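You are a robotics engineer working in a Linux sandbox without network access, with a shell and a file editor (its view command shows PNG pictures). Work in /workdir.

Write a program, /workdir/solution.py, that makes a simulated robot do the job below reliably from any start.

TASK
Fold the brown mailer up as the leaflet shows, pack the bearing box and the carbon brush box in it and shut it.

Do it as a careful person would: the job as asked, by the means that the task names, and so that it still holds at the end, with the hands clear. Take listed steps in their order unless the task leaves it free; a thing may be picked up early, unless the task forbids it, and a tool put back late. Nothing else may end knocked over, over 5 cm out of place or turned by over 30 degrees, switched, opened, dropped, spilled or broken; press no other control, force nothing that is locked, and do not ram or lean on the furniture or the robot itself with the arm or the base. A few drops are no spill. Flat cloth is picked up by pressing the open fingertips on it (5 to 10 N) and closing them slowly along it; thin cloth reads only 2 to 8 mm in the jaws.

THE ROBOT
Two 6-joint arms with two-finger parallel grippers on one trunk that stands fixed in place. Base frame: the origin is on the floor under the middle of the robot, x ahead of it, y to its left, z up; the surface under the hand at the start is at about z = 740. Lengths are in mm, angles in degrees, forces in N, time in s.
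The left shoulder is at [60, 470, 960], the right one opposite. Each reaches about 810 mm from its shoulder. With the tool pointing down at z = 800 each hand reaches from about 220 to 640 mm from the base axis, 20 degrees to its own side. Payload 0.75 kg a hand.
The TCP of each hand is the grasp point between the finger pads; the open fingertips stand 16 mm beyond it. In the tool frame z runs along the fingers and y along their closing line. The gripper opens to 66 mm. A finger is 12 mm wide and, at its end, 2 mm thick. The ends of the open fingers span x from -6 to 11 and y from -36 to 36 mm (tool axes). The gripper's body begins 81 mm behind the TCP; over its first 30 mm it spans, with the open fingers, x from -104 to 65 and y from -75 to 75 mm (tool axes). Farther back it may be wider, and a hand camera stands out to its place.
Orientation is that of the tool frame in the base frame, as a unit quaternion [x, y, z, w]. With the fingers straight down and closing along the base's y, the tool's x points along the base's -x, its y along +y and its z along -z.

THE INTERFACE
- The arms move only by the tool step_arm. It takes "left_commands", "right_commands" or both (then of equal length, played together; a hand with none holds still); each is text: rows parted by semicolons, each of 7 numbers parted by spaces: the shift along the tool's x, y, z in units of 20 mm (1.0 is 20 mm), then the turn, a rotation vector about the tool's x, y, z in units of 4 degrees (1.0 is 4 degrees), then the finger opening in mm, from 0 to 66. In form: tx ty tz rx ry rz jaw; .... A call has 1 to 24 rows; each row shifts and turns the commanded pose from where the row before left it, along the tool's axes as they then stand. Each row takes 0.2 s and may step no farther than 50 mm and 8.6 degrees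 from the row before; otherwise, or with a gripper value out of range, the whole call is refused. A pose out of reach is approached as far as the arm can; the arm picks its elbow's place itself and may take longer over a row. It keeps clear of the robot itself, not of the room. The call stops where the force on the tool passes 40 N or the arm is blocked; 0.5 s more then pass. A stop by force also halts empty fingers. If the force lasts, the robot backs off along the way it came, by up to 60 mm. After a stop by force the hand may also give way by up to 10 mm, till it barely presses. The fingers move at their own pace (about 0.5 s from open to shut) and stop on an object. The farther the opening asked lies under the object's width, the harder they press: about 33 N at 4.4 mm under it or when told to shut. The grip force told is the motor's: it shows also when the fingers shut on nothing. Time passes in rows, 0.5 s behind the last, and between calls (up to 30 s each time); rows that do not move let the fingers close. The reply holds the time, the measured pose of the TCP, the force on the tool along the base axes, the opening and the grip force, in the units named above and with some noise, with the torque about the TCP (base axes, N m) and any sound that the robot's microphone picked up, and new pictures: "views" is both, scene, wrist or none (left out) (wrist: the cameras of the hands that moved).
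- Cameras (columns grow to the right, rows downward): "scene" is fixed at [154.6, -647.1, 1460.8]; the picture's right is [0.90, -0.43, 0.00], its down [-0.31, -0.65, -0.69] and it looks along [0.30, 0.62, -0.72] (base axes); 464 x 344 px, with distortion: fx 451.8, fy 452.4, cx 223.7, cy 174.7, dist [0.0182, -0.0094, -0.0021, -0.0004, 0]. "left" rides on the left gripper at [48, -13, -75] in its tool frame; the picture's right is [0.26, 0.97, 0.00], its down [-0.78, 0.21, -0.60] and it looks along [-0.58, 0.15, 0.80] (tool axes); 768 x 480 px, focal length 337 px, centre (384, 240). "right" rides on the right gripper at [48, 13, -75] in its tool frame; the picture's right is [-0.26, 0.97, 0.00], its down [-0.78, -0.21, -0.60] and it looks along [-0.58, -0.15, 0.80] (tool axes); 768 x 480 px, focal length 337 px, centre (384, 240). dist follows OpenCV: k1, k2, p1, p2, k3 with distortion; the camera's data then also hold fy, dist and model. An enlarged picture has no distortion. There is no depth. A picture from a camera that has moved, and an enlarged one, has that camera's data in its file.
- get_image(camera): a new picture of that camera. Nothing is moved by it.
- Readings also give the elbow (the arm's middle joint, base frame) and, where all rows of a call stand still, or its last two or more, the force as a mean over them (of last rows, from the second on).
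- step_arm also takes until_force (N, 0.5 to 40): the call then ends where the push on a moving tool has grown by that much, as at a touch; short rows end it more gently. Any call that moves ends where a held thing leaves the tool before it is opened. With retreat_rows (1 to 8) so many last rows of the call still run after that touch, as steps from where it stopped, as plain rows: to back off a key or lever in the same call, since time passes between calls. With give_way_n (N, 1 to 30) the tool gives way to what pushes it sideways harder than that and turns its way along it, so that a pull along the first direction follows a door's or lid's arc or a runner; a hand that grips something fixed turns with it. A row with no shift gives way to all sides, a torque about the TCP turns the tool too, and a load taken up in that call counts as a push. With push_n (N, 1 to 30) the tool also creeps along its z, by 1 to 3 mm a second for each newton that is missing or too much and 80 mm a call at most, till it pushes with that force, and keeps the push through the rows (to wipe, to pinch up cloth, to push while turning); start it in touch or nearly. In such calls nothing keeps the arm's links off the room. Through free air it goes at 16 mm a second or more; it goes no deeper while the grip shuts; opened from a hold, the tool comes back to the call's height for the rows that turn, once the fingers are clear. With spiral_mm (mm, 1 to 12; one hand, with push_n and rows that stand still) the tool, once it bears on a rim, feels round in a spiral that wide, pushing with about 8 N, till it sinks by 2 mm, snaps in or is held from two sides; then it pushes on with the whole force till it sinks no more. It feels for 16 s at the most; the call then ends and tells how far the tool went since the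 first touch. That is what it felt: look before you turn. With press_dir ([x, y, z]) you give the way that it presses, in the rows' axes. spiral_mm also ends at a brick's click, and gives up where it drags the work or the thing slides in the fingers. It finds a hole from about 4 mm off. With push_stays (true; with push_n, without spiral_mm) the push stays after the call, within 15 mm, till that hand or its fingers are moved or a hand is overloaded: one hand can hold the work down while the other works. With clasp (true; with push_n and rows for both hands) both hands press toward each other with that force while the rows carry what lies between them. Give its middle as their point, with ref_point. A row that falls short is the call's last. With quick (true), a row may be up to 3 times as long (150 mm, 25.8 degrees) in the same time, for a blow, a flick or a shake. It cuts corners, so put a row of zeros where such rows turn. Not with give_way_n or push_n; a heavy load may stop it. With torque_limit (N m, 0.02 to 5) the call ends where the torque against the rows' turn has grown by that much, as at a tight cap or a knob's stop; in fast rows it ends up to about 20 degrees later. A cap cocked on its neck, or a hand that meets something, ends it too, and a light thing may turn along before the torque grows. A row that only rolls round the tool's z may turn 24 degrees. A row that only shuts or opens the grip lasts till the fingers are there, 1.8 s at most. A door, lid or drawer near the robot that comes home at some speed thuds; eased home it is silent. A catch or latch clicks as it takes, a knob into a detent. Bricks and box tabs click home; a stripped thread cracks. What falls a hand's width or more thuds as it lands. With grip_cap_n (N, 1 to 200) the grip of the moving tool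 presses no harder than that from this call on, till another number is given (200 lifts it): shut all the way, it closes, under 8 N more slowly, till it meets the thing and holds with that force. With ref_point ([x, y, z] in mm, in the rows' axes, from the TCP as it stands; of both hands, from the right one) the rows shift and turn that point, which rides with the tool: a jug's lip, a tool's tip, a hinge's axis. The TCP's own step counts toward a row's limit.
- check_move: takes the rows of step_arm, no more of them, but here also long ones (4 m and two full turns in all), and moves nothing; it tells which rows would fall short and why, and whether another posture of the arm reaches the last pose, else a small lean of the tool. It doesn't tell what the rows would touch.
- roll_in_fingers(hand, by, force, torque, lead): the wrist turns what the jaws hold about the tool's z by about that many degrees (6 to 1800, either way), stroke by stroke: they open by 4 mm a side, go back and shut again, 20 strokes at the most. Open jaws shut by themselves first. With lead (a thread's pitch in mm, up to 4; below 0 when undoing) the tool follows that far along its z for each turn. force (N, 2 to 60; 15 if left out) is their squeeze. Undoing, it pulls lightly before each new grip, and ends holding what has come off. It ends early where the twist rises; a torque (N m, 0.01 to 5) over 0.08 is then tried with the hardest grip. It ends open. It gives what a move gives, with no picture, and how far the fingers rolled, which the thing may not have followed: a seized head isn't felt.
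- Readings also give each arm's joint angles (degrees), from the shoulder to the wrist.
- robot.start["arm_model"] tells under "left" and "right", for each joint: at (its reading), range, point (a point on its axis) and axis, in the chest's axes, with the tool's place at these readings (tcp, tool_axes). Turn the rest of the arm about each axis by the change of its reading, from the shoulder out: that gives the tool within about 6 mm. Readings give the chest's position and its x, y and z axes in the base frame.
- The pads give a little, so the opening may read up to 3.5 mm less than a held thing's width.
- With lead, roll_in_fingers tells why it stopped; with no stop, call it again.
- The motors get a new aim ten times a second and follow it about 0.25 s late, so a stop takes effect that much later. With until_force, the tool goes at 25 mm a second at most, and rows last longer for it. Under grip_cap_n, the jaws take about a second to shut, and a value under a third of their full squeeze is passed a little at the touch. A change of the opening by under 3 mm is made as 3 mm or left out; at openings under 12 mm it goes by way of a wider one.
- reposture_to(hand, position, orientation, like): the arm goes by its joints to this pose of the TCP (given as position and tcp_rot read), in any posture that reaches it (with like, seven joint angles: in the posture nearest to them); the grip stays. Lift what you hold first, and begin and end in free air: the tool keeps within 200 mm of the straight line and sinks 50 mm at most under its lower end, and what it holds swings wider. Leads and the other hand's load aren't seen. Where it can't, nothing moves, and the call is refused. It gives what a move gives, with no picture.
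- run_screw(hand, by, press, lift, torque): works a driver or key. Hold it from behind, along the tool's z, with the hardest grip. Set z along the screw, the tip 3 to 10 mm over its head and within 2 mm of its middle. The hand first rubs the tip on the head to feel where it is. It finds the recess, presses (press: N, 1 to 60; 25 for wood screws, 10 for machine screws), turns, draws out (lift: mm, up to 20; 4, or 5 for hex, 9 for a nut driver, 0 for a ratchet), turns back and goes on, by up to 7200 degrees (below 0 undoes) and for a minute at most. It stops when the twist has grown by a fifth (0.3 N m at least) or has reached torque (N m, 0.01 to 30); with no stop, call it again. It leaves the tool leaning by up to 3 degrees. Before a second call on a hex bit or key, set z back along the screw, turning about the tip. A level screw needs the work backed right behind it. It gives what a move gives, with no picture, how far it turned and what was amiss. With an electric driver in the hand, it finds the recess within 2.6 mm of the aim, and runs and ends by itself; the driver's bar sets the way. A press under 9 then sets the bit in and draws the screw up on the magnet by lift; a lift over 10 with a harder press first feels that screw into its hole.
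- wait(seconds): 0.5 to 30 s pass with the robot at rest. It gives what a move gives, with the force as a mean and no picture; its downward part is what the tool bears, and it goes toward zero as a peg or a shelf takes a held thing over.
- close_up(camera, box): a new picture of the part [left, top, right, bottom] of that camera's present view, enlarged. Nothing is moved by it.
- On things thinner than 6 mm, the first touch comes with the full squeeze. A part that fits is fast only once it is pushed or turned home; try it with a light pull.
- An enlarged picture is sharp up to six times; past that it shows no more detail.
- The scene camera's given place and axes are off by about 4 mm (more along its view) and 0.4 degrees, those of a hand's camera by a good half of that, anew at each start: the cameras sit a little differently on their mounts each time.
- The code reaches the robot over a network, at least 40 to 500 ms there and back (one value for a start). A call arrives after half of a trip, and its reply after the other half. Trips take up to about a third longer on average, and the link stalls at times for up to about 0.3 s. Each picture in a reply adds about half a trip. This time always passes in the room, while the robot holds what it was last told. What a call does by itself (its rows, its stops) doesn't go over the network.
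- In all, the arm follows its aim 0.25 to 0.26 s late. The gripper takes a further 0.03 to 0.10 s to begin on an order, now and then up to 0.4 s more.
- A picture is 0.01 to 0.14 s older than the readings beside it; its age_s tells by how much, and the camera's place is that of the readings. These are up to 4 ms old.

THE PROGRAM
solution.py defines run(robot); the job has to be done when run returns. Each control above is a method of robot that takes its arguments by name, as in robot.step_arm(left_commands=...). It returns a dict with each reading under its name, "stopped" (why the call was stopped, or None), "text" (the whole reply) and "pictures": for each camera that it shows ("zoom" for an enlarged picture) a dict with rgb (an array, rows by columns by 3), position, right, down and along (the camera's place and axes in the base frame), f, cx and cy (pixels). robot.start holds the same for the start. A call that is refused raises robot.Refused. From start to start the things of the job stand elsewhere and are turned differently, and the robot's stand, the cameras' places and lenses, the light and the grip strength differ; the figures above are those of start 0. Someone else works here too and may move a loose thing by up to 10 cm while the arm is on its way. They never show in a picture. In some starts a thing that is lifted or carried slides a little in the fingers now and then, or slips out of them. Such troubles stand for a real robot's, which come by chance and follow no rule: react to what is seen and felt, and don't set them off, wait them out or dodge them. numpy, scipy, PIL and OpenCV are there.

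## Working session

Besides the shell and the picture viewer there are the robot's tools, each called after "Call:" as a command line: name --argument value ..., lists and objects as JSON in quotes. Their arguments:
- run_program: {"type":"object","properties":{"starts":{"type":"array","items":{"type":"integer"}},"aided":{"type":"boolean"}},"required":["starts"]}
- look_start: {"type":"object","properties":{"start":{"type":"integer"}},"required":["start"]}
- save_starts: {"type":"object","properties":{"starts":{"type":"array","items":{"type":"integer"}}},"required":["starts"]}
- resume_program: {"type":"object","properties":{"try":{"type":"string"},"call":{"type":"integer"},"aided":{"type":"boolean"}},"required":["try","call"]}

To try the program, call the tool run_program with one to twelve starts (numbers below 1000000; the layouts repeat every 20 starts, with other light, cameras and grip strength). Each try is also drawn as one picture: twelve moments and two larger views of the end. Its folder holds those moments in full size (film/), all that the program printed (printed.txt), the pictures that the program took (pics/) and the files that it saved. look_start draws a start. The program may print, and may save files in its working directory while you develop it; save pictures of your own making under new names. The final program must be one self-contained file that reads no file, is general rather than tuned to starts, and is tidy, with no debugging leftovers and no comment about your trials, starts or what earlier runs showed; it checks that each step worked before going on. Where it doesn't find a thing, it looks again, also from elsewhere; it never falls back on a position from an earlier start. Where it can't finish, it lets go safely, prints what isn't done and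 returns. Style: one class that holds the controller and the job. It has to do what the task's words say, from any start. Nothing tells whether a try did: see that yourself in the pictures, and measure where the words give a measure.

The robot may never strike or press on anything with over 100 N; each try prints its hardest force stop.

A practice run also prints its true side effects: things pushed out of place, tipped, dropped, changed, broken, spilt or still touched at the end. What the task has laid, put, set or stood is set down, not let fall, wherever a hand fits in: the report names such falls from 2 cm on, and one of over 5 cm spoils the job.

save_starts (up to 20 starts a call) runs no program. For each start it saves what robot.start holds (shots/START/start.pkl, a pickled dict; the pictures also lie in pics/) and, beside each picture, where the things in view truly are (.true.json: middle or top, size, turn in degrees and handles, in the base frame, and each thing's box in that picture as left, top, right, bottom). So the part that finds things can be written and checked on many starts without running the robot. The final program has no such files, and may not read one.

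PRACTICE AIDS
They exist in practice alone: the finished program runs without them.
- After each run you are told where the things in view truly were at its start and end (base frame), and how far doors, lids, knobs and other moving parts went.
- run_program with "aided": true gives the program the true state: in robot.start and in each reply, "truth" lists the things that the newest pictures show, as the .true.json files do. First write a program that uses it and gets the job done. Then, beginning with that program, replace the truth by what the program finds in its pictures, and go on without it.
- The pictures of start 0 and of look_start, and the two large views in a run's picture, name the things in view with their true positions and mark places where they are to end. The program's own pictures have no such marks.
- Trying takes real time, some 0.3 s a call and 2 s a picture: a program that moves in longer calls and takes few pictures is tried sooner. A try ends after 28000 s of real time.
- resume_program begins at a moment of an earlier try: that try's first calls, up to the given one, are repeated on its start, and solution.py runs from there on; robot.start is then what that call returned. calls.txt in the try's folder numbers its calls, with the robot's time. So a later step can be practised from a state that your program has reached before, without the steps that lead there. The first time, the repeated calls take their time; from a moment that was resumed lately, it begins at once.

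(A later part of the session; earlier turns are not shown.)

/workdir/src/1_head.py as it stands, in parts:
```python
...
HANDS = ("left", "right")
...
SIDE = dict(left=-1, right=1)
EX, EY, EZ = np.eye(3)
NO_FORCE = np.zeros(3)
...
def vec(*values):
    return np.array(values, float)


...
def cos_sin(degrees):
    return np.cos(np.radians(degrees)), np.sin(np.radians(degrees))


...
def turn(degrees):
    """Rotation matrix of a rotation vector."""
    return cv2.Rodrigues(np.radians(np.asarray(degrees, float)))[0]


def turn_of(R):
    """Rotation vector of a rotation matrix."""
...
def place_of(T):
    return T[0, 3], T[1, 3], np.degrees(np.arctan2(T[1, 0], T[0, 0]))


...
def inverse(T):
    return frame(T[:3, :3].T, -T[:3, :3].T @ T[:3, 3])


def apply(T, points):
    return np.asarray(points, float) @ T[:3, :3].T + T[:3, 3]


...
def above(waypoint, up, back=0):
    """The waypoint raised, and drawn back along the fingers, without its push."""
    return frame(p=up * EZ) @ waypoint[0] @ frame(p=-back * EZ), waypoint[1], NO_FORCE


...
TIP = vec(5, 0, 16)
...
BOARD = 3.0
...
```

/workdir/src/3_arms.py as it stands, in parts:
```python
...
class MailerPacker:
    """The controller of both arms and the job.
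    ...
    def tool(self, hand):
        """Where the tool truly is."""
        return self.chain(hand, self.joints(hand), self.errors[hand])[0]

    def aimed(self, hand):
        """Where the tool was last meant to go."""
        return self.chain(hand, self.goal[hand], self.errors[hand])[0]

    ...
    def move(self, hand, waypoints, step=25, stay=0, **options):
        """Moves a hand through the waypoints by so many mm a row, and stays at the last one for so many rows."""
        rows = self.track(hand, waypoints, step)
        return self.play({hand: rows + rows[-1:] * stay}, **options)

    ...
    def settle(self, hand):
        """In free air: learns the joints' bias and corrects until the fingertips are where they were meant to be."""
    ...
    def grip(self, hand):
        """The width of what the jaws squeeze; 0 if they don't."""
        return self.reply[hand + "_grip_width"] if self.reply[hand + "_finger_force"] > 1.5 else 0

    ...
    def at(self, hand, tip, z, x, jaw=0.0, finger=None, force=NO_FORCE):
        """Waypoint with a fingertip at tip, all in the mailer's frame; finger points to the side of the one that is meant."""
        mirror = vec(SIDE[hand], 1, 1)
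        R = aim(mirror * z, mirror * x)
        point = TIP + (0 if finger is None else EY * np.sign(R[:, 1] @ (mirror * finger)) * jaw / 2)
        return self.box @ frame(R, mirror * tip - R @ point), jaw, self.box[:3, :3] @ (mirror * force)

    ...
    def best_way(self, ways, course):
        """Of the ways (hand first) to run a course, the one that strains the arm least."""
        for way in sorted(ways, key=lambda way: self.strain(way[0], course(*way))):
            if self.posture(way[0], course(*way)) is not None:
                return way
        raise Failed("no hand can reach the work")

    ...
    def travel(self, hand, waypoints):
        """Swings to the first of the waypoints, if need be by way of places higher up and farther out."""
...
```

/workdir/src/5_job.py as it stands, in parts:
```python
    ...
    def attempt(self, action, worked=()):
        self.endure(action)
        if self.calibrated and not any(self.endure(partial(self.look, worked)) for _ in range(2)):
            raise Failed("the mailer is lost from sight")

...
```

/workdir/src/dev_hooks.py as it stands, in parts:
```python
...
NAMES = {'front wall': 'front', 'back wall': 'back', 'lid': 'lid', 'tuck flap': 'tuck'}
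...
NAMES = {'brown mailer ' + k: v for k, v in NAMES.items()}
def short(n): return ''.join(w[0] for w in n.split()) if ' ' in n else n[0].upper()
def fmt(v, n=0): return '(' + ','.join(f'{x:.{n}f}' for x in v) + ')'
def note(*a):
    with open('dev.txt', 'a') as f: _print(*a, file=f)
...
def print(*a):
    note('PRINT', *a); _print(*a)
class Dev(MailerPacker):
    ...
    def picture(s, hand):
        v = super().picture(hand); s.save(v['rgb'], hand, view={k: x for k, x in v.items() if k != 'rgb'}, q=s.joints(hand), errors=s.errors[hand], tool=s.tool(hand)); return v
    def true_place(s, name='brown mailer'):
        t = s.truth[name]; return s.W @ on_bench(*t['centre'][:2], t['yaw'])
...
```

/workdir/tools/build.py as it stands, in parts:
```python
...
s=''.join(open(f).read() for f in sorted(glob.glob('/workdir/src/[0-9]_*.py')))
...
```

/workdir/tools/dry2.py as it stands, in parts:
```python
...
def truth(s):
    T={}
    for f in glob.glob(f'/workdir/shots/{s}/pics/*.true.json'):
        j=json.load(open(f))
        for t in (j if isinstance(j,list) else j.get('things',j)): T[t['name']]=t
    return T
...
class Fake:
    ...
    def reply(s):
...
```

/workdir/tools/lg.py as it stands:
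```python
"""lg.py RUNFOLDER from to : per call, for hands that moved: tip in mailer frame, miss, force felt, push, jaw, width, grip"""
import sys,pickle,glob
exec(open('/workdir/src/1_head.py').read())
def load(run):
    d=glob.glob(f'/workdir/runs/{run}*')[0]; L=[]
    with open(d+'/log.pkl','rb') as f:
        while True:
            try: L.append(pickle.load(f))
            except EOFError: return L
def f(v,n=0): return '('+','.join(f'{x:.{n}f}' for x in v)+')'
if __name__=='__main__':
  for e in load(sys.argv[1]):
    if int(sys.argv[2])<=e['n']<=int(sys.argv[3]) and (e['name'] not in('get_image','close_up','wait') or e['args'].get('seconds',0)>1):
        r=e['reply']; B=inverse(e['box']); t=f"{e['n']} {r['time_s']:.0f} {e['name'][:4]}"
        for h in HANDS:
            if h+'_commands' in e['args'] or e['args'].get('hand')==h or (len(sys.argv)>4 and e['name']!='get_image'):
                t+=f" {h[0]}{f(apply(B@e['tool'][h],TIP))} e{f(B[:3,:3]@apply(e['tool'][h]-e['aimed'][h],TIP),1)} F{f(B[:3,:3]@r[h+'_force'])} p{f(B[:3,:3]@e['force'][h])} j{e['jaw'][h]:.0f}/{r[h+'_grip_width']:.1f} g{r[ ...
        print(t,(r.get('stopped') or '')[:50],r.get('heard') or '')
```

```bash
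cd /workdir && cat > tools/creases.py <<'E'
"""creases.py RUN [names]: one line for each start_crease"""
import sys,re; A=sys.argv[1:]; sys.argv=['x']
exec(open('/workdir/tools/lg.py').read().split("if __name__")[0])
for d in sorted(glob.glob(f'/workdir/runs/{A[0]}*')):
    L=load(d.split('/')[-1]); txt=open(d+'/dev.txt').read()
    for m in re.finditer(r'\[(\d+)\] start_crease (\w+) try(\d)(.*?)look (\d+)[^\n]*\) (.*?)\n',txt,re.S):
        if len(A)>1 and m[2] not in A[1:]: continue
        E=[e for e in L if int(m[1])<e['n']<int(m[5]) and e['name']=='step_arm']
        h='left' if 'left_commands' in E[0]['args'] else 'right'
        P=[e for e in E if e['force'][h][2]<-15 and e['force'][h][:2].any()]
        if not P: continue
        B=inverse(P[0]['box']); seat=[e for e in E if abs(e['force'][h][2]+4)<.1][0]
        er=lambda e:B[:3,:3]@apply(e['tool'][h]-e['aimed'][h],TIP)
        ro=lambda e:(B[:3,:3]@turn_of(e['tool'][h][:3,:3]@e['aimed'][h][:3,:3].T))
        print(d[-2:].strip('t'),m[2],m[3],h[0],'x',f((B@P[0]['tool'][h])[:3,0]),'q4',int(P[0]['goal'][h][3]),'seat',f(er(seat),1),'n',len(P),'w',' '.join(f"{e['reply'][h+'_grip_width']:.1f}" for e in P[:6]),'g',f"{P[0]['reply'][h+'_finger_force']:.0f}",'Fz',' '.join(f"{e['reply'][h+'_force'][2]:.0f}" for e in P[:5]),'e',f(er(P[min(2,len(P)-1)])),f(ro(P[min(2,len(P)-1)]),1),m[6][:9])
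E
python3 tools/creases.py 070 B
```

```text
0 B 0 l x (-1,-0,-0) q4 2 seat (-0.1,0.4,-0.0) n 9 w 63.2 63.2 62.9 62.9 62.6 62.2 g 13 Fz 29 15 33 17 28 e (-1,-1,-1) (-0.9,0.0,1.0) B4/?
0 B 1 l x (-1,-0,0) q4 2 seat (-2.6,0.4,-0.1) n 11 w 64.6 64.6 64.3 63.9 63.6 63.2 g 10 Fz 23 18 29 18 21 e (-3,0,-1) (-0.2,0.1,0.5) B11/?
0 B 2 l x (-1,-0,-0) q4 2 seat (-1.9,1.5,-0.5) n 10 w 64.6 64.3 63.9 63.2 62.9 62.2 g 10 Fz 24 15 26 26 24 e (-3,0,-1) (-0.5,0.0,0.7) B16/?
1 B 0 r x (1,-0,-0) q4 1 seat (1.0,0.9,-0.4) n 5 w 64.8 64.8 64.4 64.0 59.6 g 10 Fz 24 16 30 18 26 e (3,-0,-1) (-0.4,-0.1,-1.0) B-0/?
1 B 1 r x (1,-0,0) q4 1 seat (0.8,-0.2,-0.6) n 6 w 61.2 60.8 60.8 60.4 60.2 56.0 g 6 Fz 26 15 30 19 26 e (3,-1,-1) (-0.5,-0.0,-1.1) B-0/?
1 B 2 r x (1,-0,-0) q4 1 seat (0.9,1.1,-0.2) n 5 w 61.6 61.4 61.2 61.2 57.2 g 8 Fz 23 15 32 16 23 e (2,-1,-1) (-0.4,0.0,-0.9) B-0/?
1 B 3 r x (1,-0,-0) q4 1 seat (0.8,-1.9,-0.3) n 6 w 64.0 63.8 63.6 63.4 63.2 59.2 g 10 Fz 24 16 30 16 26 e (2,-2,-1) (-0.7,0.1,-0.9) B-0/?
1 B 4 r x (1,-0,-0) q4 1 seat (1.3,2.6,-0.5) n 6 w 65.2 65.0 65.0 64.8 64.4 60.2 g 10 Fz 25 17 27 21 18 e (3,1,-1) (-0.7,0.1,-1.1) B-0/?
1 B 5 r x (1,-0,-0) q4 1 seat (2.1,2.3,-0.7) n 12 w 63.6 63.4 63.2 63.0 62.6 62.2 g 10 Fz 23 26 18 23 20 e (3,1,-1) (-0.0,-0.1,-0.9) B10/?
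1 B 6 r x (1,-0,-0) q4 1 seat (0.4,8.4,-0.7) n 10 w 61.6 61.4 61.2 60.8 60.4 60.0 g 7 Fz 22 25 19 19 21 e (3,3,-1) (-0.1,-0.5,-1.0) B12/?
1 B 7 r x (1,-0,0) q4 1 seat (2.1,7.6,-0.8) n 9 w 60.2 60.0 59.6 59.2 58.8 58.4 g 7 Fz 21 25 23 21 19 e (2,4,-1) (-0.2,-0.5,-1.0) B16/?
2 B 0 r x (1,-0,-0) q4 -2 seat (1.0,0.7,0.1) n 13 w 65.3 65.0 64.7 64.4 64.4 63.7 g 10 Fz 25 16 19 23 27 e (2,-3,-0) (-0.5,0.0,-0.9) B12/12
2 B 1 r x (1,-0,-0) q4 -2 seat (1.5,0.5,0.2) n 13 w 65.3 65.0 64.7 64.4 63.7 63.0 g 10 Fz 26 18 19 20 25 e (3,-2,-0) (-0.2,0.2,-0.8) B21/21
3 B 0 r x (1,-0,-0) q4 2 seat (1.3,0.9,0.4) n 13 w 65.1 64.9 64.6 64.4 64.1 63.7 g 10 Fz 28 16 21 22 25 e (2,-2,-0) (-0.3,0.1,-0.6) B15/?
4 B 0 l x (-1,-0,-0) q4 2 seat (-1.4,1.8,0.6) n 5 w 65.2 65.0 65.0 64.4 58.8 g 10 Fz 27 15 21 24 24 e (-3,-2,0) (-0.4,-0.3,0.8) B0/?
4 B 1 l x (-1,-0,-0) q4 3 seat (-1.1,1.3,0.5) n 5 w 65.0 65.0 64.7 64.4 57.7 g 11 Fz 27 17 20 24 25 e (-2,-3,-0) (-0.4,-0.2,0.7) B1/?
4 B 2 l x (-1,-0,-0) q4 3 seat (-0.1,1.4,0.5) n 5 w 65.0 65.0 64.7 64.4 59.6 g 10 Fz 25 17 20 22 25 e (-2,-3,-0) (-0.5,-0.1,0.9) B1/?
4 B 3 l x (-1,-0,-0) q4 3 seat (-0.4,1.7,0.3) n 7 w 62.7 62.4 62.4 62.2 61.9 61.6 g 10 Fz 28 17 20 23 25 e (-2,-2,-0) (-0.3,-0.2,0.7) B2/?
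4 B 4 l x (-1,-0,-0) q4 3 seat (-1.1,1.4,0.5) n 13 w 62.7 62.4 62.2 62.2 61.9 61.6 g 9 Fz 26 18 21 22 26 e (-2,-2,-0) (-0.4,-0.3,0.6) B15/?
6 B 0 r x (-1,-0,-0) q4 2 seat (-0.7,1.3,-0.0) n 13 w 65.2 65.0 65.0 64.8 64.5 64.0 g 12 Fz 25 19 18 20 21 e (-1,-4,-1) (-0.6,-0.4,0.3) B13/14
6 B 1 r x (-1,-0,-0) q4 2 seat (-1.7,0.3,-0.1) n 14 w 64.2 64.0 63.5 63.0 62.5 62.0 g 10 Fz 25 17 22 20 22 e (-2,-3,-1) (-0.8,-0.2,0.2) B25/26
7 B 0 r x (1,-0,-0) q4 2 seat (0.9,0.4,0.3) n 14 w 65.4 65.1 64.8 64.8 64.2 63.9 g 10 Fz 26 18 20 20 22 e (2,-4,-1) (-0.7,-0.2,-0.7) B16/?
8 B 0 l x (-1,-0,-0) q4 0 seat (-0.9,-0.6,0.3) n 5 w 65.1 65.1 64.8 64.5 59.8 g 10 Fz 24 18 20 23 26 e (-3,-6,-1) (-0.6,-0.1,1.0) B0/?
8 B 1 l x (-1,-0,-0) q4 0 seat (-0.7,0.2,0.3) n 6 w 62.9 62.6 62.6 62.3 62.0 57.0 g 10 Fz 26 16 20 24 24 e (-2,-5,-1) (-0.8,0.2,0.9) B0/?
8 B 2 l x (-1,-0,0) q4 0 seat (-0.8,-0.9,0.0) n 5 w 65.1 64.8 64.5 64.2 59.5 g 10 Fz 22 17 21 24 27 e (-2,-5,-0) (-0.2,0.1,0.9) B-0/?
8 B 3 l x (-1,-0,-0) q4 0 seat (-1.0,-0.1,0.3) n 5 w 62.6 62.6 62.3 62.0 59.8 g 9 Fz 25 16 20 25 30 e (-2,-5,-1) (-0.6,0.2,0.9) B-1/?
8 B 4 l x (-1,-0,0) q4 0 seat (-1.3,1.2,-0.2) n 6 w 63.5 63.2 63.2 62.9 62.6 57.7 g 14 Fz 24 17 20 22 26 e (-3,-4,-1) (-0.9,0.1,0.8) B-0/?
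8 B 5 l x (-1,-0,0) q4 0 seat (-1.5,-0.1,-0.1) n 5 w 64.5 64.2 63.9 63.9 57.4 g 10 Fz 27 17 20 27 23 e (-3,-4,-1) (-0.6,-0.0,0.8) B-0/?
8 B 6 l x (-1,-0,-0) q4 0 seat (-0.9,1.0,0.2) n 6 w 65.1 64.2 64.2 63.9 63.5 58.6 g 10 Fz 24 14 19 26 24 e (-3,-4,-1) (-0.8,0.3,0.9) B0/?
8 B 7 l x (-1,-0,0) q4 0 seat (-1.6,0.8,0.2) n 12 w 64.8 64.5 64.2 63.9 63.5 63.2 g 10 Fz 27 16 19 25 25 e (-3,-3,-1) (-0.6,0.3,0.7) B10/?
9 B 0 r x (-1,0,0) q4 -4 seat (-0.4,-0.9,0.9) n 14 w 65.3 65.3 65.0 64.7 64.4 64.0 g 10 Fz 31 14 15 16 18 e (-1,-5,-0) (-0.7,0.2,-0.1) B15/16
```

```bash
cd /workdir && cat tools/build.py; python3 - <<'E'
import pickle,glob
m=pickle.load(open('/workdir/runs/070_start8/my/0102_right.pkl','rb'))
for k,t in list(m['truth'].items())[:30]:
    if 'back' in k or k=='brown mailer': print(k,{a:b for a,b in t.items() if a not in('name',)})
E
```

```text
"""build.py [dev [resume state pkl] [first stage] [last stage]] -> solution.py"""
import sys,glob
s=''.join(open(f).read() for f in sorted(glob.glob('/workdir/src/[0-9]_*.py')))
if len(sys.argv)>1 and sys.argv[1]=='dev':
    s+='\n\nOPT=%r\n'%dict(a.split('=',1) for a in sys.argv[2:])+open('/workdir/src/dev_hooks.py').read()
open('/workdir/solution.py','w').write(s); compile(s,'solution.py','exec'); print(len(s.split('\n')),'lines')
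brown mailer {'centre': [337.0, 108.0, 741.0], 'size': [186.0, 113.0, 3.0], 'yaw': -93.0, 'tilt': 0, 'foot_top_z': [740.0, 743.0], 'call': 102}
brown mailer right back ear {'centre': [419.0, -12.0, 741.0], 'handles': [[413.0, -31.0, 741.0]], 'moves': 'turns', 'axis': [-1.0, 0.07, 0.0], 'pivot': [422.0, 13.0, 741.0], 'now': 0.0, 'shut_open': [90.0, 0.0], 'call': 82}
brown mailer back wall {'centre': [428.0, 102.0, 741.0], 'moves': 'turns', 'axis': [-0.07, -1.0, 0.0], 'pivot': [400.0, 104.0, 741.0], 'now': -0.0, 'shut_open': [90.0, 0.0], 'call': 82}
brown mailer left back ear {'centre': [425.0, 219.0, 742.0], 'handles': [[423.0, 239.0, 742.0]], 'moves': 'turns', 'axis': [1.0, -0.05, 0.01], 'pivot': [426.0, 194.0, 742.0], 'now': 0.5, 'shut_open': [90.0, 0.0], 'call': 102}
```

```bash
cd /workdir && mkdir -p exp && cat > exp/spy.py <<'E'
def spy(s, hand, tag, parts=('back ear', 'wing', 'outer')):
    v = s.picture(hand); B = inverse(s.box); r = s.reply
    note('   spy', s.ncall, tag, f"w{r[hand + '_grip_width']:.1f} g{r[hand + '_finger_force']:.0f} F{fmt(B[:3, :3] @ r[hand + '_force'])} e{fmt(B[:3, :3] @ apply(s.tool(hand) - s.aimed(hand), TIP), 1)}",
         *[f"{short(n)}{s.truth[k]['now']:.1f}z{s.truth[k]['centre'][2] - 741:.0f}" for k, n in NAMES.items() if s.truth.get(k, {}).get('call') == s.ncall and (n in ('back', 'front') or n.startswith(hand) and n.endswith(parts))], 'box', fmt(place_of(B @ s.true_place())))
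def bear(s, hand, waypoint, weight, along=NO_FORCE, **o):
    ok = MailerPacker.bear(s, hand, waypoint, weight, along, **o)
    if s.op == 'start_crease': spy(s, hand, '')
    return ok
globals().update(spy=spy); Dev.bear = bear
s.attempt(partial(s.start_crease, list(product(HANDS, (vec(102, 108.3, 0), vec(-102, 108.3, 0)))), EY, 52), ['back'])
E
python3 tools/build.py dev resume=070_start8/78 "do=exec(open('/workdir/exp/spy.py').read(),dict(globals(),s=s))"
```

```text
1499 lines
```

Call:
resume_program --try "070_start8" --call 78 --aided true

```text
start 8: the program ran to its end; ended at 165 s after 38 calls; force stops 0; side effects: none; picture: runs/071_start8/film.png
truly, at the start (base frame, mm): brown mailer middle [344.0, 108.0, 741.0], turned -94.0 degrees; bearing box middle [465.0, 312.0, 749.0], turned 37.0 degrees; brown mailer inside top [348.0, 108.0, 743.0], turned -94.0 degrees; carbon brush box middle [395.0, -195.0, 748.0], turned 63.0 degrees; brown mailer right inner wall middle [332.0, -74.0, 741.0], turned to 0.0 degrees (shut 90.0, open 0.0); brown mailer right wall top middle [334.0, -43.0, 741.0], turned to 0.0 degrees (shut 90.0, open 0.0); brown mailer right outer wall middle [336.0, -13.0, 741.0], turned to -0.0 degrees (shut 90.0, open 0.0); brown mailer right back ear middle [419.0, -12.0, 741.0], turned to 0.0 degrees (shut 90.0, open 0.0); brown mailer right front ear middle [254.0, -1.0, 741.0], turned to -0.0 degrees (shut 90.0, open 0.0); brown mailer right lid wing middle [504.0, -5.0, 741.0], turned to 0.0 degrees (shut 90.0, open 0.0); brown mailer back wall middle [428.0, 102.0, 741.0], turned to -0.0 degrees (shut 90.0, open 0.0); brown mailer front wall middle [260.0, 114.0, 741.0], turned to 0.0 degrees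 (shut 90.0, open 0.0); brown mailer lid middle [510.0, 97.0, 741.0], turned to -0.0 degrees (shut 90.0, open 0.0); brown mailer left inner wall middle [356.0, 290.0, 741.0], turned to 0.0 degrees (shut 90.0, open 0.0); brown mailer left wall top middle [354.0, 260.0, 741.0], turned to 0.0 degrees (shut 90.0, open 0.0); brown mailer left outer wall middle [352.0, 229.0, 741.0], turned to -0.0 degrees (shut 90.0, open 0.0)
truly, at the end (base frame, mm): brown mailer middle [337.0, 108.0, 741.0], turned -93.0 degrees; bearing box middle [465.0, 312.0, 749.0], turned 37.0 degrees; brown mailer inside top [341.0, 108.0, 743.0], turned -93.0 degrees; carbon brush box middle [395.0, -195.0, 748.0], turned 63.0 degrees; brown mailer left inner wall middle [347.0, 290.0, 742.0], turned to 0.0 degrees (shut 90.0, open 0.0); brown mailer left wall top middle [345.0, 260.0, 742.0], turned to 0.1 degrees (shut 90.0, open 0.0); brown mailer left outer wall middle [344.0, 229.0, 742.0], turned to 0.0 degrees (shut 90.0, open 0.0); brown mailer right inner wall middle [327.0, -74.0, 742.0], turned to -0.0 degrees (shut 90.0, open 0.0); brown mailer left front ear middle [261.0, 227.0, 742.0], turned to 0.6 degrees (shut 90.0, open 0.0); brown mailer left back ear middle [426.0, 218.0, 742.0], turned to 0.6 degrees (shut 90.0, open 0.0); brown mailer right wall top middle [329.0, -43.0, 742.0], turned to -0.0 degrees (shut 90.0, open 0.0); green plug middle [348.0, -368.0, 770.0], turned -90.0 degrees; black plug middle [310.0, -368.0, 770.0], turned -90.0 degrees; brown plug middle [386.0, -368.0, 770.0], turned -90.0 degrees; blue plug middle [424.0, -368.0, 770.0], turned -90.0 degrees; brown mailer right outer wall middle [331.0, -13.0, 742.0], turned to 0.0 degrees (shut 90.0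, open 0.0)
truly, parts that move: brown mailer right inner wall turns from 90 (shut) to 0 (open) degrees: 0 at the start, 0 to 0 on the way, -0 at the end; brown mailer right wall top turns from 90 (shut) to 0 (open) degrees: 0 at the start, 0 to 0 on the way, -0 at the end; brown mailer right outer wall turns from 90 (shut) to 0 (open) degrees: -0 at the start, -0 to -0 on the way, 0 at the end; brown mailer right back ear turns from 90 (shut) to 0 (open) degrees: 0 at the start, 0 to 0 on the way, 0 at the end; brown mailer right front ear turns from 90 (shut) to 0 (open) degrees: -0 at the start, -0 to -0 on the way, -0 at the end; brown mailer right lid wing turns from 90 (shut) to 0 (open) degrees: 0 at the start, 0 to 0 on the way, -0 at the end; brown mailer back wall turns from 90 (shut) to 0 (open) degrees: -0 at the start, -0 to 11.8 on the way, 0.2 at the end; brown mailer front wall turns from 90 (shut) to 0 (open) degrees: 0 at the start, 0 to 0.1 on the way, 0.1 at the end
```

```bash
cd /workdir && cat runs/071_start8/dev.txt; python3 - <<'E'
import cv2,glob,numpy as np
F=sorted(glob.glob('/workdir/runs/071_start8/my/*_left.jpg'))[1:7]
I=[cv2.resize(cv2.imread(f)[120:300,220:560],None,fx=2,fy=2,interpolation=cv2.INTER_CUBIC) for f in F]
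cv2.imwrite('/workdir/view/m.png',np.vstack([np.hstack(I[k:k+2]) for k in (0,2,4)]))
E
```

```text
[82] start_crease B try0
   spy 91  w65.7 g0 F(2,7,23) e(-1.5,0.3,-0.7) F-0.0z1 B0.0z0 lbe0.0z0 lo0.0z0 lw-0.0z1 box (1,-2,1)
   spy 94  w65.1 g10 F(3,13,23) e(-1.5,-0.6,-0.5) F-0.0z1 B1.5z2 lbe0.5z1 lo0.3z0 lw-0.0z3 box (1,-2,1)
   spy 97  w64.8 g10 F(3,10,16) e(-2.2,-4.1,-0.5) F0.1z1 B5.0z3 lbe1.1z3 lo0.2z0 lw-0.0z10 box (-0,-5,1)
   spy 100  w64.5 g9 F(3,11,21) e(-2.5,-5.0,-0.7) F0.1z1 B8.3z5 lbe3.8z6 lo0.3z0 lw-0.0z16 box (0,-6,1)
   spy 103  w64.2 g10 F(4,11,23) e(-2.7,-5.3,-0.5) F0.1z1 B11.8z7 lbe7.1z9 lo0.4z0 lw-0.0z23 box (0,-7,1)
   spy 106  w59.5 g0 F(4,9,24) e(-3.0,-8.0,-1.1) F0.1z1 B0.5z1 lbe0.6z1 lo0.4z0 lw0.1z1 box (0,-7,1)
  look 116 t165 (336,108,-93) off(-0.0,0.4,-0.3) B-1/?
cpu 1 time 164.6 calls 116
```

View /workdir/view/m.png

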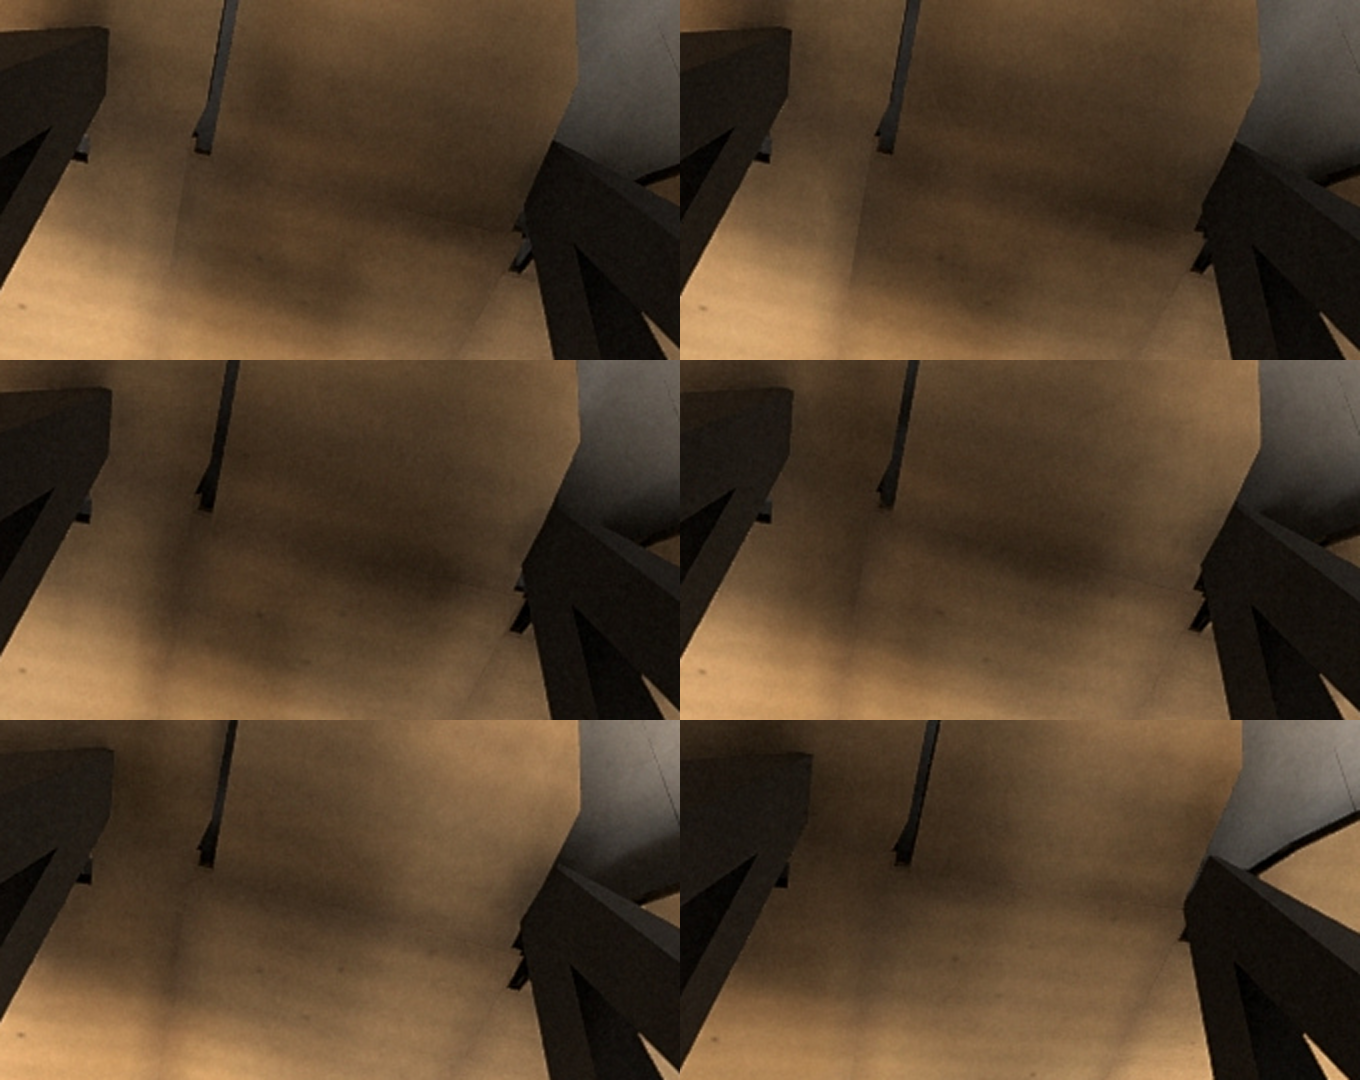

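```bash
cd /workdir && cat > exp/crease.py <<'E'
exec(open('/workdir/exp/spy.py').read().split('def bear')[0])
def trial(self, sites, out, length, squeeze=12, weight=27, drag=4, tilt=0, last=23, dx=0, span=64, watch=True):
    def pose(hand, edge, facing, angle, shift=0, up=0, push=0):
        c, s = cos_sin(angle)
        along, rise = span - length + length * c, length * s - BOARD
        z = turn(np.cross(out, EZ) * np.degrees(np.arctan2(rise, along))) @ turn(EY * tilt) @ -EZ
        x = turn(np.cross(out, EZ) * np.degrees(np.arctan2(rise, along))) @ turn(EY * tilt) @ (facing * np.cross(out, EZ))
        return self.at(hand, edge + dx * EX + (shift - span) * out + (BOARD + up - min(0, length * s) + 5 * abs(cos_sin(tilt)[1])) * EZ, z, x, np.hypot(along, rise), -out, -push * EZ)
    def course(*way): return [pose(*way, 0, 5, 110)] + [pose(*way, angle) for angle in range(0, 55, 9)]
    way = self.best_way([(*site, facing) for site in sites for facing in (1, -1)], course)
    hand, roll = way[0], partial(pose, *way)
    inward = -self.box[:3, :3] @ (out * (SIDE[hand], 1, 1))
    self.travel(hand, course(*way))
    self.move(hand, [roll(-2, 5, 40), roll(-2, 5, 6)], grip_cap_n=squeeze)
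    self.settle(hand)
    self.move(hand, [roll(-2, 5, 0, 4), roll(-2, -5, 0, 4), roll(-2, -3, 0, 4)], 2)
    self.bear(hand, roll(1, -3), weight)
    play = 0; text = ''
    for angle in range(2, last, 4):
        T, jaw, _ = roll(angle, -3)
        held = self.bear(hand, (T, jaw - play - 4.5), weight, drag * inward, stay=2 * (angle < 4), gripping=True)
        play = jaw - self.grip(hand); r = self.reply
        text += f" {angle}:w{r[hand + '_grip_width']:.1f}g{r[hand + '_finger_force']:.0f}F{(self.box[:3, :3].T @ r[hand + '_force'])[1]:.0f},{r[hand + '_force'][2]:.0f}"
        if not held or play > 7: break
    self.picture(hand)
    note(f'  sq{squeeze} N{weight} D{drag} tilt{tilt} dx{dx}:', text, *[f"{short(n)}{s.truth[k]['now']:.1f}" for k, n in NAMES.items() if s.truth.get(k, {}).get('call') == s.ncall and (n in ('back', 'front') or n.startswith(hand) and n.endswith('ear'))])
    here = self.aimed(hand), min(66, self.reply[hand + "_grip_width"] + 4), -14 * EZ
    self.move(hand, [here], stay=1, grip_cap_n=200)
    self.move(hand, [above(here, 8)], 5)
    self.move(hand, [roll(angle, 0, 40)], 15)
    self.move(hand, [roll(angle / 2, 0, 110)], 15)
globals().update(trial=trial)
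for kw in VARIANTS: s.attempt(partial(trial, s, list(product(HANDS, (vec(102, 108.3, 0), vec(-102, 108.3, 0)))), EY, 52, **kw), ['back'])
E
python3 tools/build.py dev resume=070_start8/78 "do=exec(open('/workdir/exp/crease.py').read(),dict(globals(),s=s,VARIANTS=[dict(squeeze=7,drag=0),dict(squeeze=12,drag=0),dict(squeeze=18,drag=0),dict(squeeze=25,drag=0),dict(squeeze=12,drag=8),dict(squeeze=12,drag=0,tilt=15),dict(squeeze=12,drag=0,tilt=-15)]))"
```

```text
1499 lines
```

Call:
resume_program --try "070_start8" --call 78 --aided true

```text
start 8: the program ran to its end; ended at 380 s after 171 calls; force stops 0; side effects: none; picture: runs/072_start8/film.png
truly, at the start (base frame, mm): brown mailer middle [344.0, 108.0, 741.0], turned -94.0 degrees; bearing box middle [465.0, 312.0, 749.0], turned 37.0 degrees; brown mailer inside top [348.0, 108.0, 743.0], turned -94.0 degrees; carbon brush box middle [395.0, -195.0, 748.0], turned 63.0 degrees; brown mailer right inner wall middle [332.0, -74.0, 741.0], turned to 0.0 degrees (shut 90.0, open 0.0); brown mailer right wall top middle [334.0, -43.0, 741.0], turned to 0.0 degrees (shut 90.0, open 0.0); brown mailer right outer wall middle [336.0, -13.0, 741.0], turned to -0.0 degrees (shut 90.0, open 0.0); brown mailer right back ear middle [419.0, -12.0, 741.0], turned to 0.0 degrees (shut 90.0, open 0.0); brown mailer right front ear middle [254.0, -1.0, 741.0], turned to -0.0 degrees (shut 90.0, open 0.0); brown mailer right lid wing middle [504.0, -5.0, 741.0], turned to 0.0 degrees (shut 90.0, open 0.0); brown mailer back wall middle [428.0, 102.0, 741.0], turned to -0.0 degrees (shut 90.0, open 0.0); brown mailer front wall middle [260.0, 114.0, 741.0], turned to 0.0 degrees (shut 90.0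, open 0.0); brown mailer lid middle [510.0, 97.0, 741.0], turned to -0.0 degrees (shut 90.0, open 0.0); brown mailer left inner wall middle [356.0, 290.0, 741.0], turned to 0.0 degrees (shut 90.0, open 0.0); brown mailer left wall top middle [354.0, 260.0, 741.0], turned to 0.0 degrees (shut 90.0, open 0.0); brown mailer left outer wall middle [352.0, 229.0, 741.0], turned to -0.0 degrees (shut 90.0, open 0.0)
truly, at the end (base frame, mm): brown mailer middle [306.0, 106.0, 742.0], turned -86.0 degrees; bearing box middle [465.0, 312.0, 749.0], turned 37.0 degrees; brown mailer inside top [310.0, 106.0, 743.0], turned -86.0 degrees; carbon brush box middle [395.0, -195.0, 748.0], turned 63.0 degrees; brown mailer left inner wall middle [293.0, 287.0, 742.0], turned to -0.0 degrees (shut 90.0, open 0.0); brown mailer left wall top middle [296.0, 257.0, 742.0], turned to 0.2 degrees (shut 90.0, open 0.0); brown mailer left back ear middle [380.0, 226.0, 746.0], turned to 1.1 degrees (shut 90.0, open 0.0); brown mailer left outer wall middle [298.0, 226.0, 742.0], turned to 0.0 degrees (shut 90.0, open 0.0); brown mailer right inner wall middle [319.0, -76.0, 742.0], turned to -0.0 degrees (shut 90.0, open 0.0); brown mailer left lid wing middle [465.0, 219.0, 756.0], turned to 0.1 degrees (shut 90.0, open 0.0); brown mailer right wall top middle [316.0, -46.0, 742.0], turned to -0.0 degrees (shut 90.0, open 0.0); green plug middle [348.0, -368.0, 770.0], turned -90.0 degrees; black plug middle [310.0, -368.0, 770.0], turned -90.0 degrees; brown plug middle [386.0, -368.0, 770.0], turned -90.0 degrees; brown mailer left front ear middle [216.0, 214.0, 742.0], turned to 1.2 degrees (shut 90.0, open 0.0); blue plug middle [424.0, -368.0, 770.0], turned -90.0 degrees
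truly, parts that move: brown mailer right inner wall turns from 90 (shut) to 0 (open) degrees: 0 at the start, 0 to 0 on the way, -0 at the end; brown mailer right wall top turns from 90 (shut) to 0 (open) degrees: 0 at the start, 0 to 0 on the way, -0 at the end; brown mailer right outer wall turns from 90 (shut) to 0 (open) degrees: -0 at the start, -0 to -0 on the way, 0 at the end; brown mailer right back ear turns from 90 (shut) to 0 (open) degrees: 0 at the start, 0 to 0 on the way, -0 at the end; brown mailer right front ear turns from 90 (shut) to 0 (open) degrees: -0 at the start, -0 to -0 on the way, -0 at the end; brown mailer right lid wing turns from 90 (shut) to 0 (open) degrees: 0 at the start, 0 to 0 on the way, -0 at the end; brown mailer back wall turns from 90 (shut) to 0 (open) degrees: -0 at the start, -0 to 28.4 on the way, 7.9 at the end; brown mailer front wall turns from 90 (shut) to 0 (open) degrees: 0 at the start, 0 to 0.5 on the way, 0.5 at the end
```

```bash
cd /workdir && grep -v "^\[" runs/072_start8/dev.txt
```

```text
  sq7 N27 D0 tilt0 dx0:  2:w65.4g8F8,17 6:w65.1g8F9,17 10:w65.1g8F10,21 14:w64.8g6F12,22 18:w61.1g0F9,26 F-0.0 B0.3 lfe0.5 lbe0.4
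  look 106 t153 (338,108,-93) off(0.5,-0.0,0.1) B0/?
  sq12 N27 D0 tilt0 dx0:  2:w64.2g10F7,15 6:w63.9g10F8,17 10:w63.5g10F10,21 14:w63.5g10F13,23 18:w58.9g0F7,24 F0.0 B0.3 lfe0.6 lbe0.6
  look 130 t191 (334,108,-91) off(-0.2,-0.4,-0.2) B-0/?
  sq18 N27 D0 tilt0 dx0:  2:w62.6g10F8,15 6:w62.6g16F9,17 10:w62.3g15F11,20 14:w62.0g14F10,24 18:w61.7g13F8,26 22:w61.4g12F12,25 F0.0 B19.9 lfe0.7 lbe9.8
  look 155 t229 (328,107,-90) off(-0.3,-0.2,0.3) B3/?
  sq25 N27 D0 tilt0 dx0:  2:w62.9g10F6,17 6:w62.6g15F8,17 10:w62.3g15F10,21 14:w62.0g15F10,24 18:w61.7g12F9,23 22:w61.4g12F8,25 F0.2 B24.8 lfe1.3 lbe5.0
  look 179 t266 (324,106,-88) off(0.2,0.3,-0.5) B5/?
  sq12 N27 D8 tilt0 dx0:  2:w65.1g10F15,26 6:w64.8g9F10,19 10:w64.8g10F9,23 14:w64.2g10F10,24 18:w63.9g10F10,23 22:w63.5g10F10,27 F0.3 B27.2 lfe1.2 lbe2.9
  look 202 t303 (314,105,-88) off(0.2,-0.7,-0.0) B7/?
  sq12 N27 D0 tilt15 dx0:  2:w65.1g10F8,14 6:w64.8g10F10,16 10:w64.5g10F9,23 14:w64.2g10F9,22 18:w63.5g10F10,25 22:w63.2g10F11,24 F0.3 B28.4 lfe1.5 lbe6.4
  look 225 t341 (311,105,-86) off(0.6,0.4,-0.5) B8/?
  sq12 N27 D0 tilt-15 dx0:  2:w65.4g10F6,16 6:w65.1g10F8,18 10:w64.8g10F7,20 14:w64.5g10F10,24 18:w63.9g10F9,26 22:w63.5g10F9,25 F0.4 B28.0 lfe1.3 lbe2.4
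  look 249 t379 (304,105,-86) off(0.5,-0.2,-0.2) B8/?
cpu 3 time 379.3 calls 249
```

```bash
cd /workdir && python3 tools/creases.py 070 F li | cut -c1-175; python3 tools/lg.py 070_start9 85 103 | cut -c1-100 | tail -12;  python3 tools/lg.py 070_start0 345 358 | cut -c1-100 
```

```text
0 li 0 l x (-0,1,-0) q4 1 seat (-2.9,-0.6,-0.6) n 14 w 64.6 64.3 64.3 63.9 63.6 63.2 g 6 Fz 18 18 20 20 19 e (-3,-1,-1) (0.1,0.4,0.2) li18/20
0 F 0 r x (-1,-0,-0) q4 -1 seat (1.0,-7.0,-0.8) n 9 w 60.5 60.2 60.2 59.8 59.8 59.5 g 5 Fz 20 27 19 18 21 e (3,-4,-1) (-0.0,-0.4,0.6) F8/?
0 F 1 r x (-1,-0,-0) q4 -1 seat (0.9,-3.9,-0.7) n 10 w 61.9 61.9 61.5 61.2 60.9 60.5 g 9 Fz 18 20 22 17 19 e (3,-2,-1) (-0.2,-0.5,0.7) F17/?
1 li 0 l x (-0,1,-0) q4 0 seat (-4.2,-0.7,-0.7) n 14 w 64.8 64.8 64.6 64.4 64.2 63.8 g 8 Fz 19 18 19 22 21 e (-3,-2,-0) (-0.1,-0.0,0.1) li21/22
1 F 0 l x (1,-0,-0) q4 -1 seat (-2.0,-6.7,-0.5) n 10 w 62.8 62.8 62.6 62.4 62.2 62.0 g 13 Fz 20 23 20 20 20 e (-4,-2,-0) (0.2,0.9,-0.3) F8/?
1 F 1 l x (1,-0,-0) q4 -1 seat (-0.9,-4.0,-0.5) n 9 w 62.2 62.0 61.8 61.6 61.0 60.0 g 8 Fz 20 22 21 19 20 e (-2,-2,-0) (-0.2,0.4,-0.3) F14/?
2 li 0 l x (-0,1,-0) q4 0 seat (-1.8,-0.9,-0.6) n 14 w 64.4 64.4 64.0 64.0 63.7 63.4 g 8 Fz 18 20 19 21 20 e (-2,-2,-0) (-0.4,-0.1,0.2) li21/22
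2 F 0 r x (-1,-0,-0) q4 -4 seat (1.3,-5.1,-0.5) n 8 w 63.0 63.0 62.7 62.7 62.4 62.0 g 12 Fz 21 20 19 20 20 e (3,-3,-0) (0.1,-0.5,0.5) F6/?
2 F 1 r x (-1,-0,-0) q4 -4 seat (0.6,-5.1,-0.9) n 12 w 61.7 61.4 61.1 61.1 60.7 60.4 g 6 Fz 19 19 19 20 19 e (2,-3,-1) (-0.1,-0.2,0.6) F18/?
3 li 0 l x (-0,1,-0) q4 1 seat (-3.3,-1.1,-0.6) n 14 w 64.4 64.1 64.0 63.7 63.4 63.2 g 5 Fz 20 18 17 18 18 e (-3,-1,-1) (-0.1,-0.1,0.1) li17/20
3 F 0 r x (-1,-0,-0) q4 0 seat (1.2,-6.7,-0.2) n 1 w 61.0 g 0 Fz 21 e (2,-4,-0) (0.0,-0.5,0.7) F1/?
3 F 1 r x (-1,-0,-0) q4 0 seat (0.8,-7.0,-0.2) n 1 w 59.7 g 1 Fz 19 e (2,-4,-0) (0.1,-0.7,0.7) F1/?
3 F 2 r x (-1,-0,-0) q4 0 seat (0.5,-6.6,-0.5) n 1 w 59.4 g 0 Fz 20 e (2,-4,-0) (0.0,-0.5,0.8) F0/?
3 F 3 r x (-1,-0,-0) q4 0 seat (0.8,-7.0,-0.3) n 1 w 59.3 g 0 Fz 22 e (2,-5,-0) (-0.1,-0.3,0.6) F0/?
3 F 4 r x (-1,-0,-0) q4 0 seat (0.4,-7.7,-0.2) n 1 w 60.7 g 0 Fz 17 e (2,-4,-0) (0.1,-0.3,0.5) F1/?
3 F 5 r x (-1,-0,-0) q4 0 seat (0.5,-7.3,-0.4) n 1 w 59.8 g 0 Fz 20 e (2,-4,-0) (0.1,-0.4,0.7) F1/?
3 F 6 r x (-1,-0,-0) q4 0 seat (0.6,-5.3,-0.2) n 12 w 60.7 60.5 60.2 60.1 59.8 59.5 g 4 Fz 20 19 20 20 20 e (2,-3,-0) (0.2,-0.3,0.6) F13/?
4 li 0 l x (0,1,-0) q4 3 seat (-4.9,0.2,0.3) n 14 w 64.7 64.4 64.4 64.1 63.8 63.3 g 6 Fz 21 20 20 22 22 e (-3,-1,0) (-0.3,0.3,0.0) li21/22
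4 F 0 l x (1,-0,-0) q4 0 seat (-0.8,-2.7,0.2) n 9 w 64.7 64.7 64.4 64.4 63.8 63.6 g 9 Fz 22 20 21 19 21 e (-3,-2,-0) (0.1,0.4,-0.8) F10/?
4 F 1 l x (1,-0,-0) q4 0 seat (-0.3,-4.6,0.3) n 9 w 62.2 61.9 61.3 61.0 60.5 60.2 g 9 Fz 22 20 21 20 21 e (-3,-2,-0) (-0.0,0.2,-0.4) F19/?
6 li 0 l x (-0,1,-0) q4 2 seat (-2.1,-2.1,-1.4) n 13 w 64.2 64.0 64.0 63.8 63.5 63.2 g 7 Fz 16 19 19 19 18 e (-2,-2,-1) (-0.2,0.0,0.1) li12/18
6 li 1 l x (-0,1,-0) q4 2 seat (-1.2,-2.0,-1.4) n 1 w 61.0 g 0 Fz 16 e (-3,-4,-1) (-0.4,0.4,0.2) li13/18
6 li 2 l x (-0,1,-0) q4 2 seat (-1.1,-1.8,-1.5) n 1 w 59.5 g 0 Fz 17 e (-1,-1,-1) (-0.2,0.2,0.2) li12/18
6 li 3 l x (-0,1,-0) q4 2 seat (-1.6,-1.1,-0.0) n 1 w 59.2 g 0 Fz 15 e (-2,-3,-1) (-0.4,0.2,0.1) li14/18
6 li 4 l x (-0,1,-0) q4 2 seat (-1.7,-2.3,-1.4) n 10 w 61.0 60.5 60.2 59.8 59.2 58.2 g 5 Fz 18 18 16 16 15 e (-0,-2,-2) (-0.1,-0.3,0.0) li22/24
6 F 0 r x (-1,-0,-0) q4 2 seat (1.8,-5.0,-0.6) n 8 w 62.5 62.2 62.0 62.0 61.8 61.5 g 6 Fz 18 21 18 19 18 e (3,-3,-1) (0.2,-0.4,0.4) F6/?
6 F 1 r x (-1,-0,-0) q4 2 seat (1.4,-3.9,-0.7) n 12 w 62.5 62.2 62.0 61.8 61.5 61.0 g 6 Fz 18 18 18 18 19 e (3,-2,-1) (0.0,-0.5,0.6) F20/?
7 li 0 l x (-0,1,-0) q4 0 seat (-8.2,0.8,-0.3) n 14 w 63.3 63.0 63.0 62.7 62.4 62.4 g 8 Fz 20 20 21 22 21 e (-3,-1,-1) (-0.1,0.1,0.4) li20/22
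7 F 0 l x (1,-0,-0) q4 -2 seat (-0.8,-6.8,-0.3) n 10 w 60.9 60.6 60.3 60.3 60.0 59.7 g 5 Fz 22 22 21 23 21 e (-3,-4,-1) (-0.1,0.7,-0.7) F10/?
7 F 1 l x (1,-0,-0) q4 -2 seat (-0.5,-6.0,-0.4) n 10 w 60.0 59.7 59.4 59.1 58.5 58.2 g 2 Fz 25 24 21 21 20 e (-3,-3,-1) (-0.2,0.5,-0.6) F21/?
9 li 0 l x (-0,1,-0) q4 0 seat (-1.9,-0.7,-0.8) n 14 w 64.1 64.0 64.0 63.7 63.4 63.1 g 10 Fz 19 18 19 21 20 e (-3,-1,-1) (-0.3,0.1,0.2) li23/22
9 F 0 r x (-1,-0,-0) q4 -5 seat (1.1,-5.8,-0.4) n 9 w 62.1 62.0 61.9 61.6 61.4 61.1 g 9 Fz 20 21 21 22 22 e (4,-3,-0) (-0.4,-0.8,0.6) F9/?
9 F 1 r x (-1,-0,-0) q4 -5 seat (0.6,-6.8,-0.4) n 1 w 59.8 g 1 Fz 20 e (4,-4,-0) (-0.3,-0.8,0.8) F10/?
9 F 2 r x (-1,-0,-0) q4 -5 seat (1.7,-4.2,-0.5) n 1 w 60.8 g 0 Fz 20 e (3,-3,-1) (-0.0,-0.5,0.9) F11/?
9 F 3 r x (-1,-0,-0) q4 -5 seat (1.4,-6.0,-0.6) n 10 w 59.7 59.3 59.0 58.8 58.5 58.1 g 2 Fz 18 24 20 19 19 e (3,-3,-1) (-0.2,-0.4,0.7) F19/?
92 121 step r(-103,65,11) e(-0.6,-6.5,-0.2) F(-1,11,19) p(-0,-4,-38) j59/64.0 g9  
93 123 step r(-103,64,13) e(-0.8,-6.6,-0.1) F(-1,11,20) p(-0,-4,-38) j59/63.4 g10  
94 124 step r(-103,63,14) e(-0.6,-7.1,-0.2) F(-1,13,20) p(-0,-4,-38) j58/63.1 g10  
95 126 step r(-103,62,16) e(-0.8,-7.0,0.1) F(0,12,24) p(-0,-4,-38) j58/62.5 g10  
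96 128 step r(-103,61,18) e(-0.8,-7.2,0.0) F(2,10,25) p(-0,-4,-38) j57/61.8 g10  
97 129 step r(-103,59,19) e(-0.6,-7.7,-0.1) F(-0,10,25) p(-0,-4,-38) j57/61.1 g9  
98 131 step r(-103,57,20) e(-0.8,-8.5,-0.6) F(3,7,31) p(-0,-4,-38) j56/60.2 g10  
99 133 step r(-101,53,18) e(1.2,-11.0,-3.1) F(-1,12,22) p(-0,-4,-36) j55/59.7 g10  
100 135 step r(-101,51,19) e(1.1,-11.4,-4.0) F(-1,13,26) p(-0,-4,-38) j54/59.5 g10  
101 138 step r(-99,50,20) e(2.1,-0.8,1.8) F(-5,1,8) p(0,0,0) j66/65.0 g0  
102 139 step r(-99,49,23) e(2.4,-2.3,-7.6) F(1,3,-2) p(0,0,0) j66/65.9 g0  
103 141 step r(-95,28,129) e(7.7,18.5,3.6) F(-1,4,-2) p(0,0,0) j66/66.0 g0  
345 456 step r(61,-83,2) e(1.0,-7.0,-0.8) F(1,-2,6) p(0,0,-4) j64/66.0 g0  
346 458 step r(62,-83,1) e(2.1,-6.9,-0.7) F(1,-2,16) p(0,0,-20) j64/66.0 g0  
347 459 step r(62,-81,2) e(2.5,-4.4,-0.9) F(3,-8,20) p(-0,4,-27) j59/60.5 g5  
348 460 step r(63,-81,3) e(2.5,-4.4,-1.0) F(7,-8,27) p(-0,4,-31) j56/60.2 g9  
349 462 step r(63,-80,6) e(2.6,-4.4,-0.8) F(4,-7,19) p(-0,4,-31) j55/60.2 g10  
350 464 step r(62,-80,7) e(2.4,-4.2,-0.8) F(5,-7,18) p(-0,4,-36) j55/59.8 g10  
351 466 step r(62,-79,9) e(2.2,-4.4,-0.5) F(5,-7,21) p(-0,4,-38) j55/59.8 g10  
352 467 step r(62,-79,11) e(2.2,-4.2,-0.5) F(4,-8,18) p(-0,4,-38) j55/59.5 g10  
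353 469 step r(62,-78,13) e(2.1,-4.2,-0.6) F(6,-8,19) p(-0,4,-38) j55/59.2 g10  
354 470 step r(62,-77,15) e(2.1,-4.2,-0.6) F(8,-8,18) p(-0,4,-38) j54/58.8 g10  
355 472 step r(62,-75,15) e(2.1,-2.9,-1.6) F(4,-7,16) p(-0,4,-38) j54/54.1 g0  
356 474 step r(62,-76,16) e(2.0,-4.1,-0.7) F(3,-3,6) p(0,0,-14) j58/57.5 g0  
357 475 step r(60,-75,25) e(-0.4,-2.9,0.3) F(1,-0,-3) p(0,0,0) j58/58.1 g0  
358 476 step r(60,-76,58) e(-0.4,-1.3,0.7) F(-4,2,-2) p(0,0,0) j61/61.2 g0  
```

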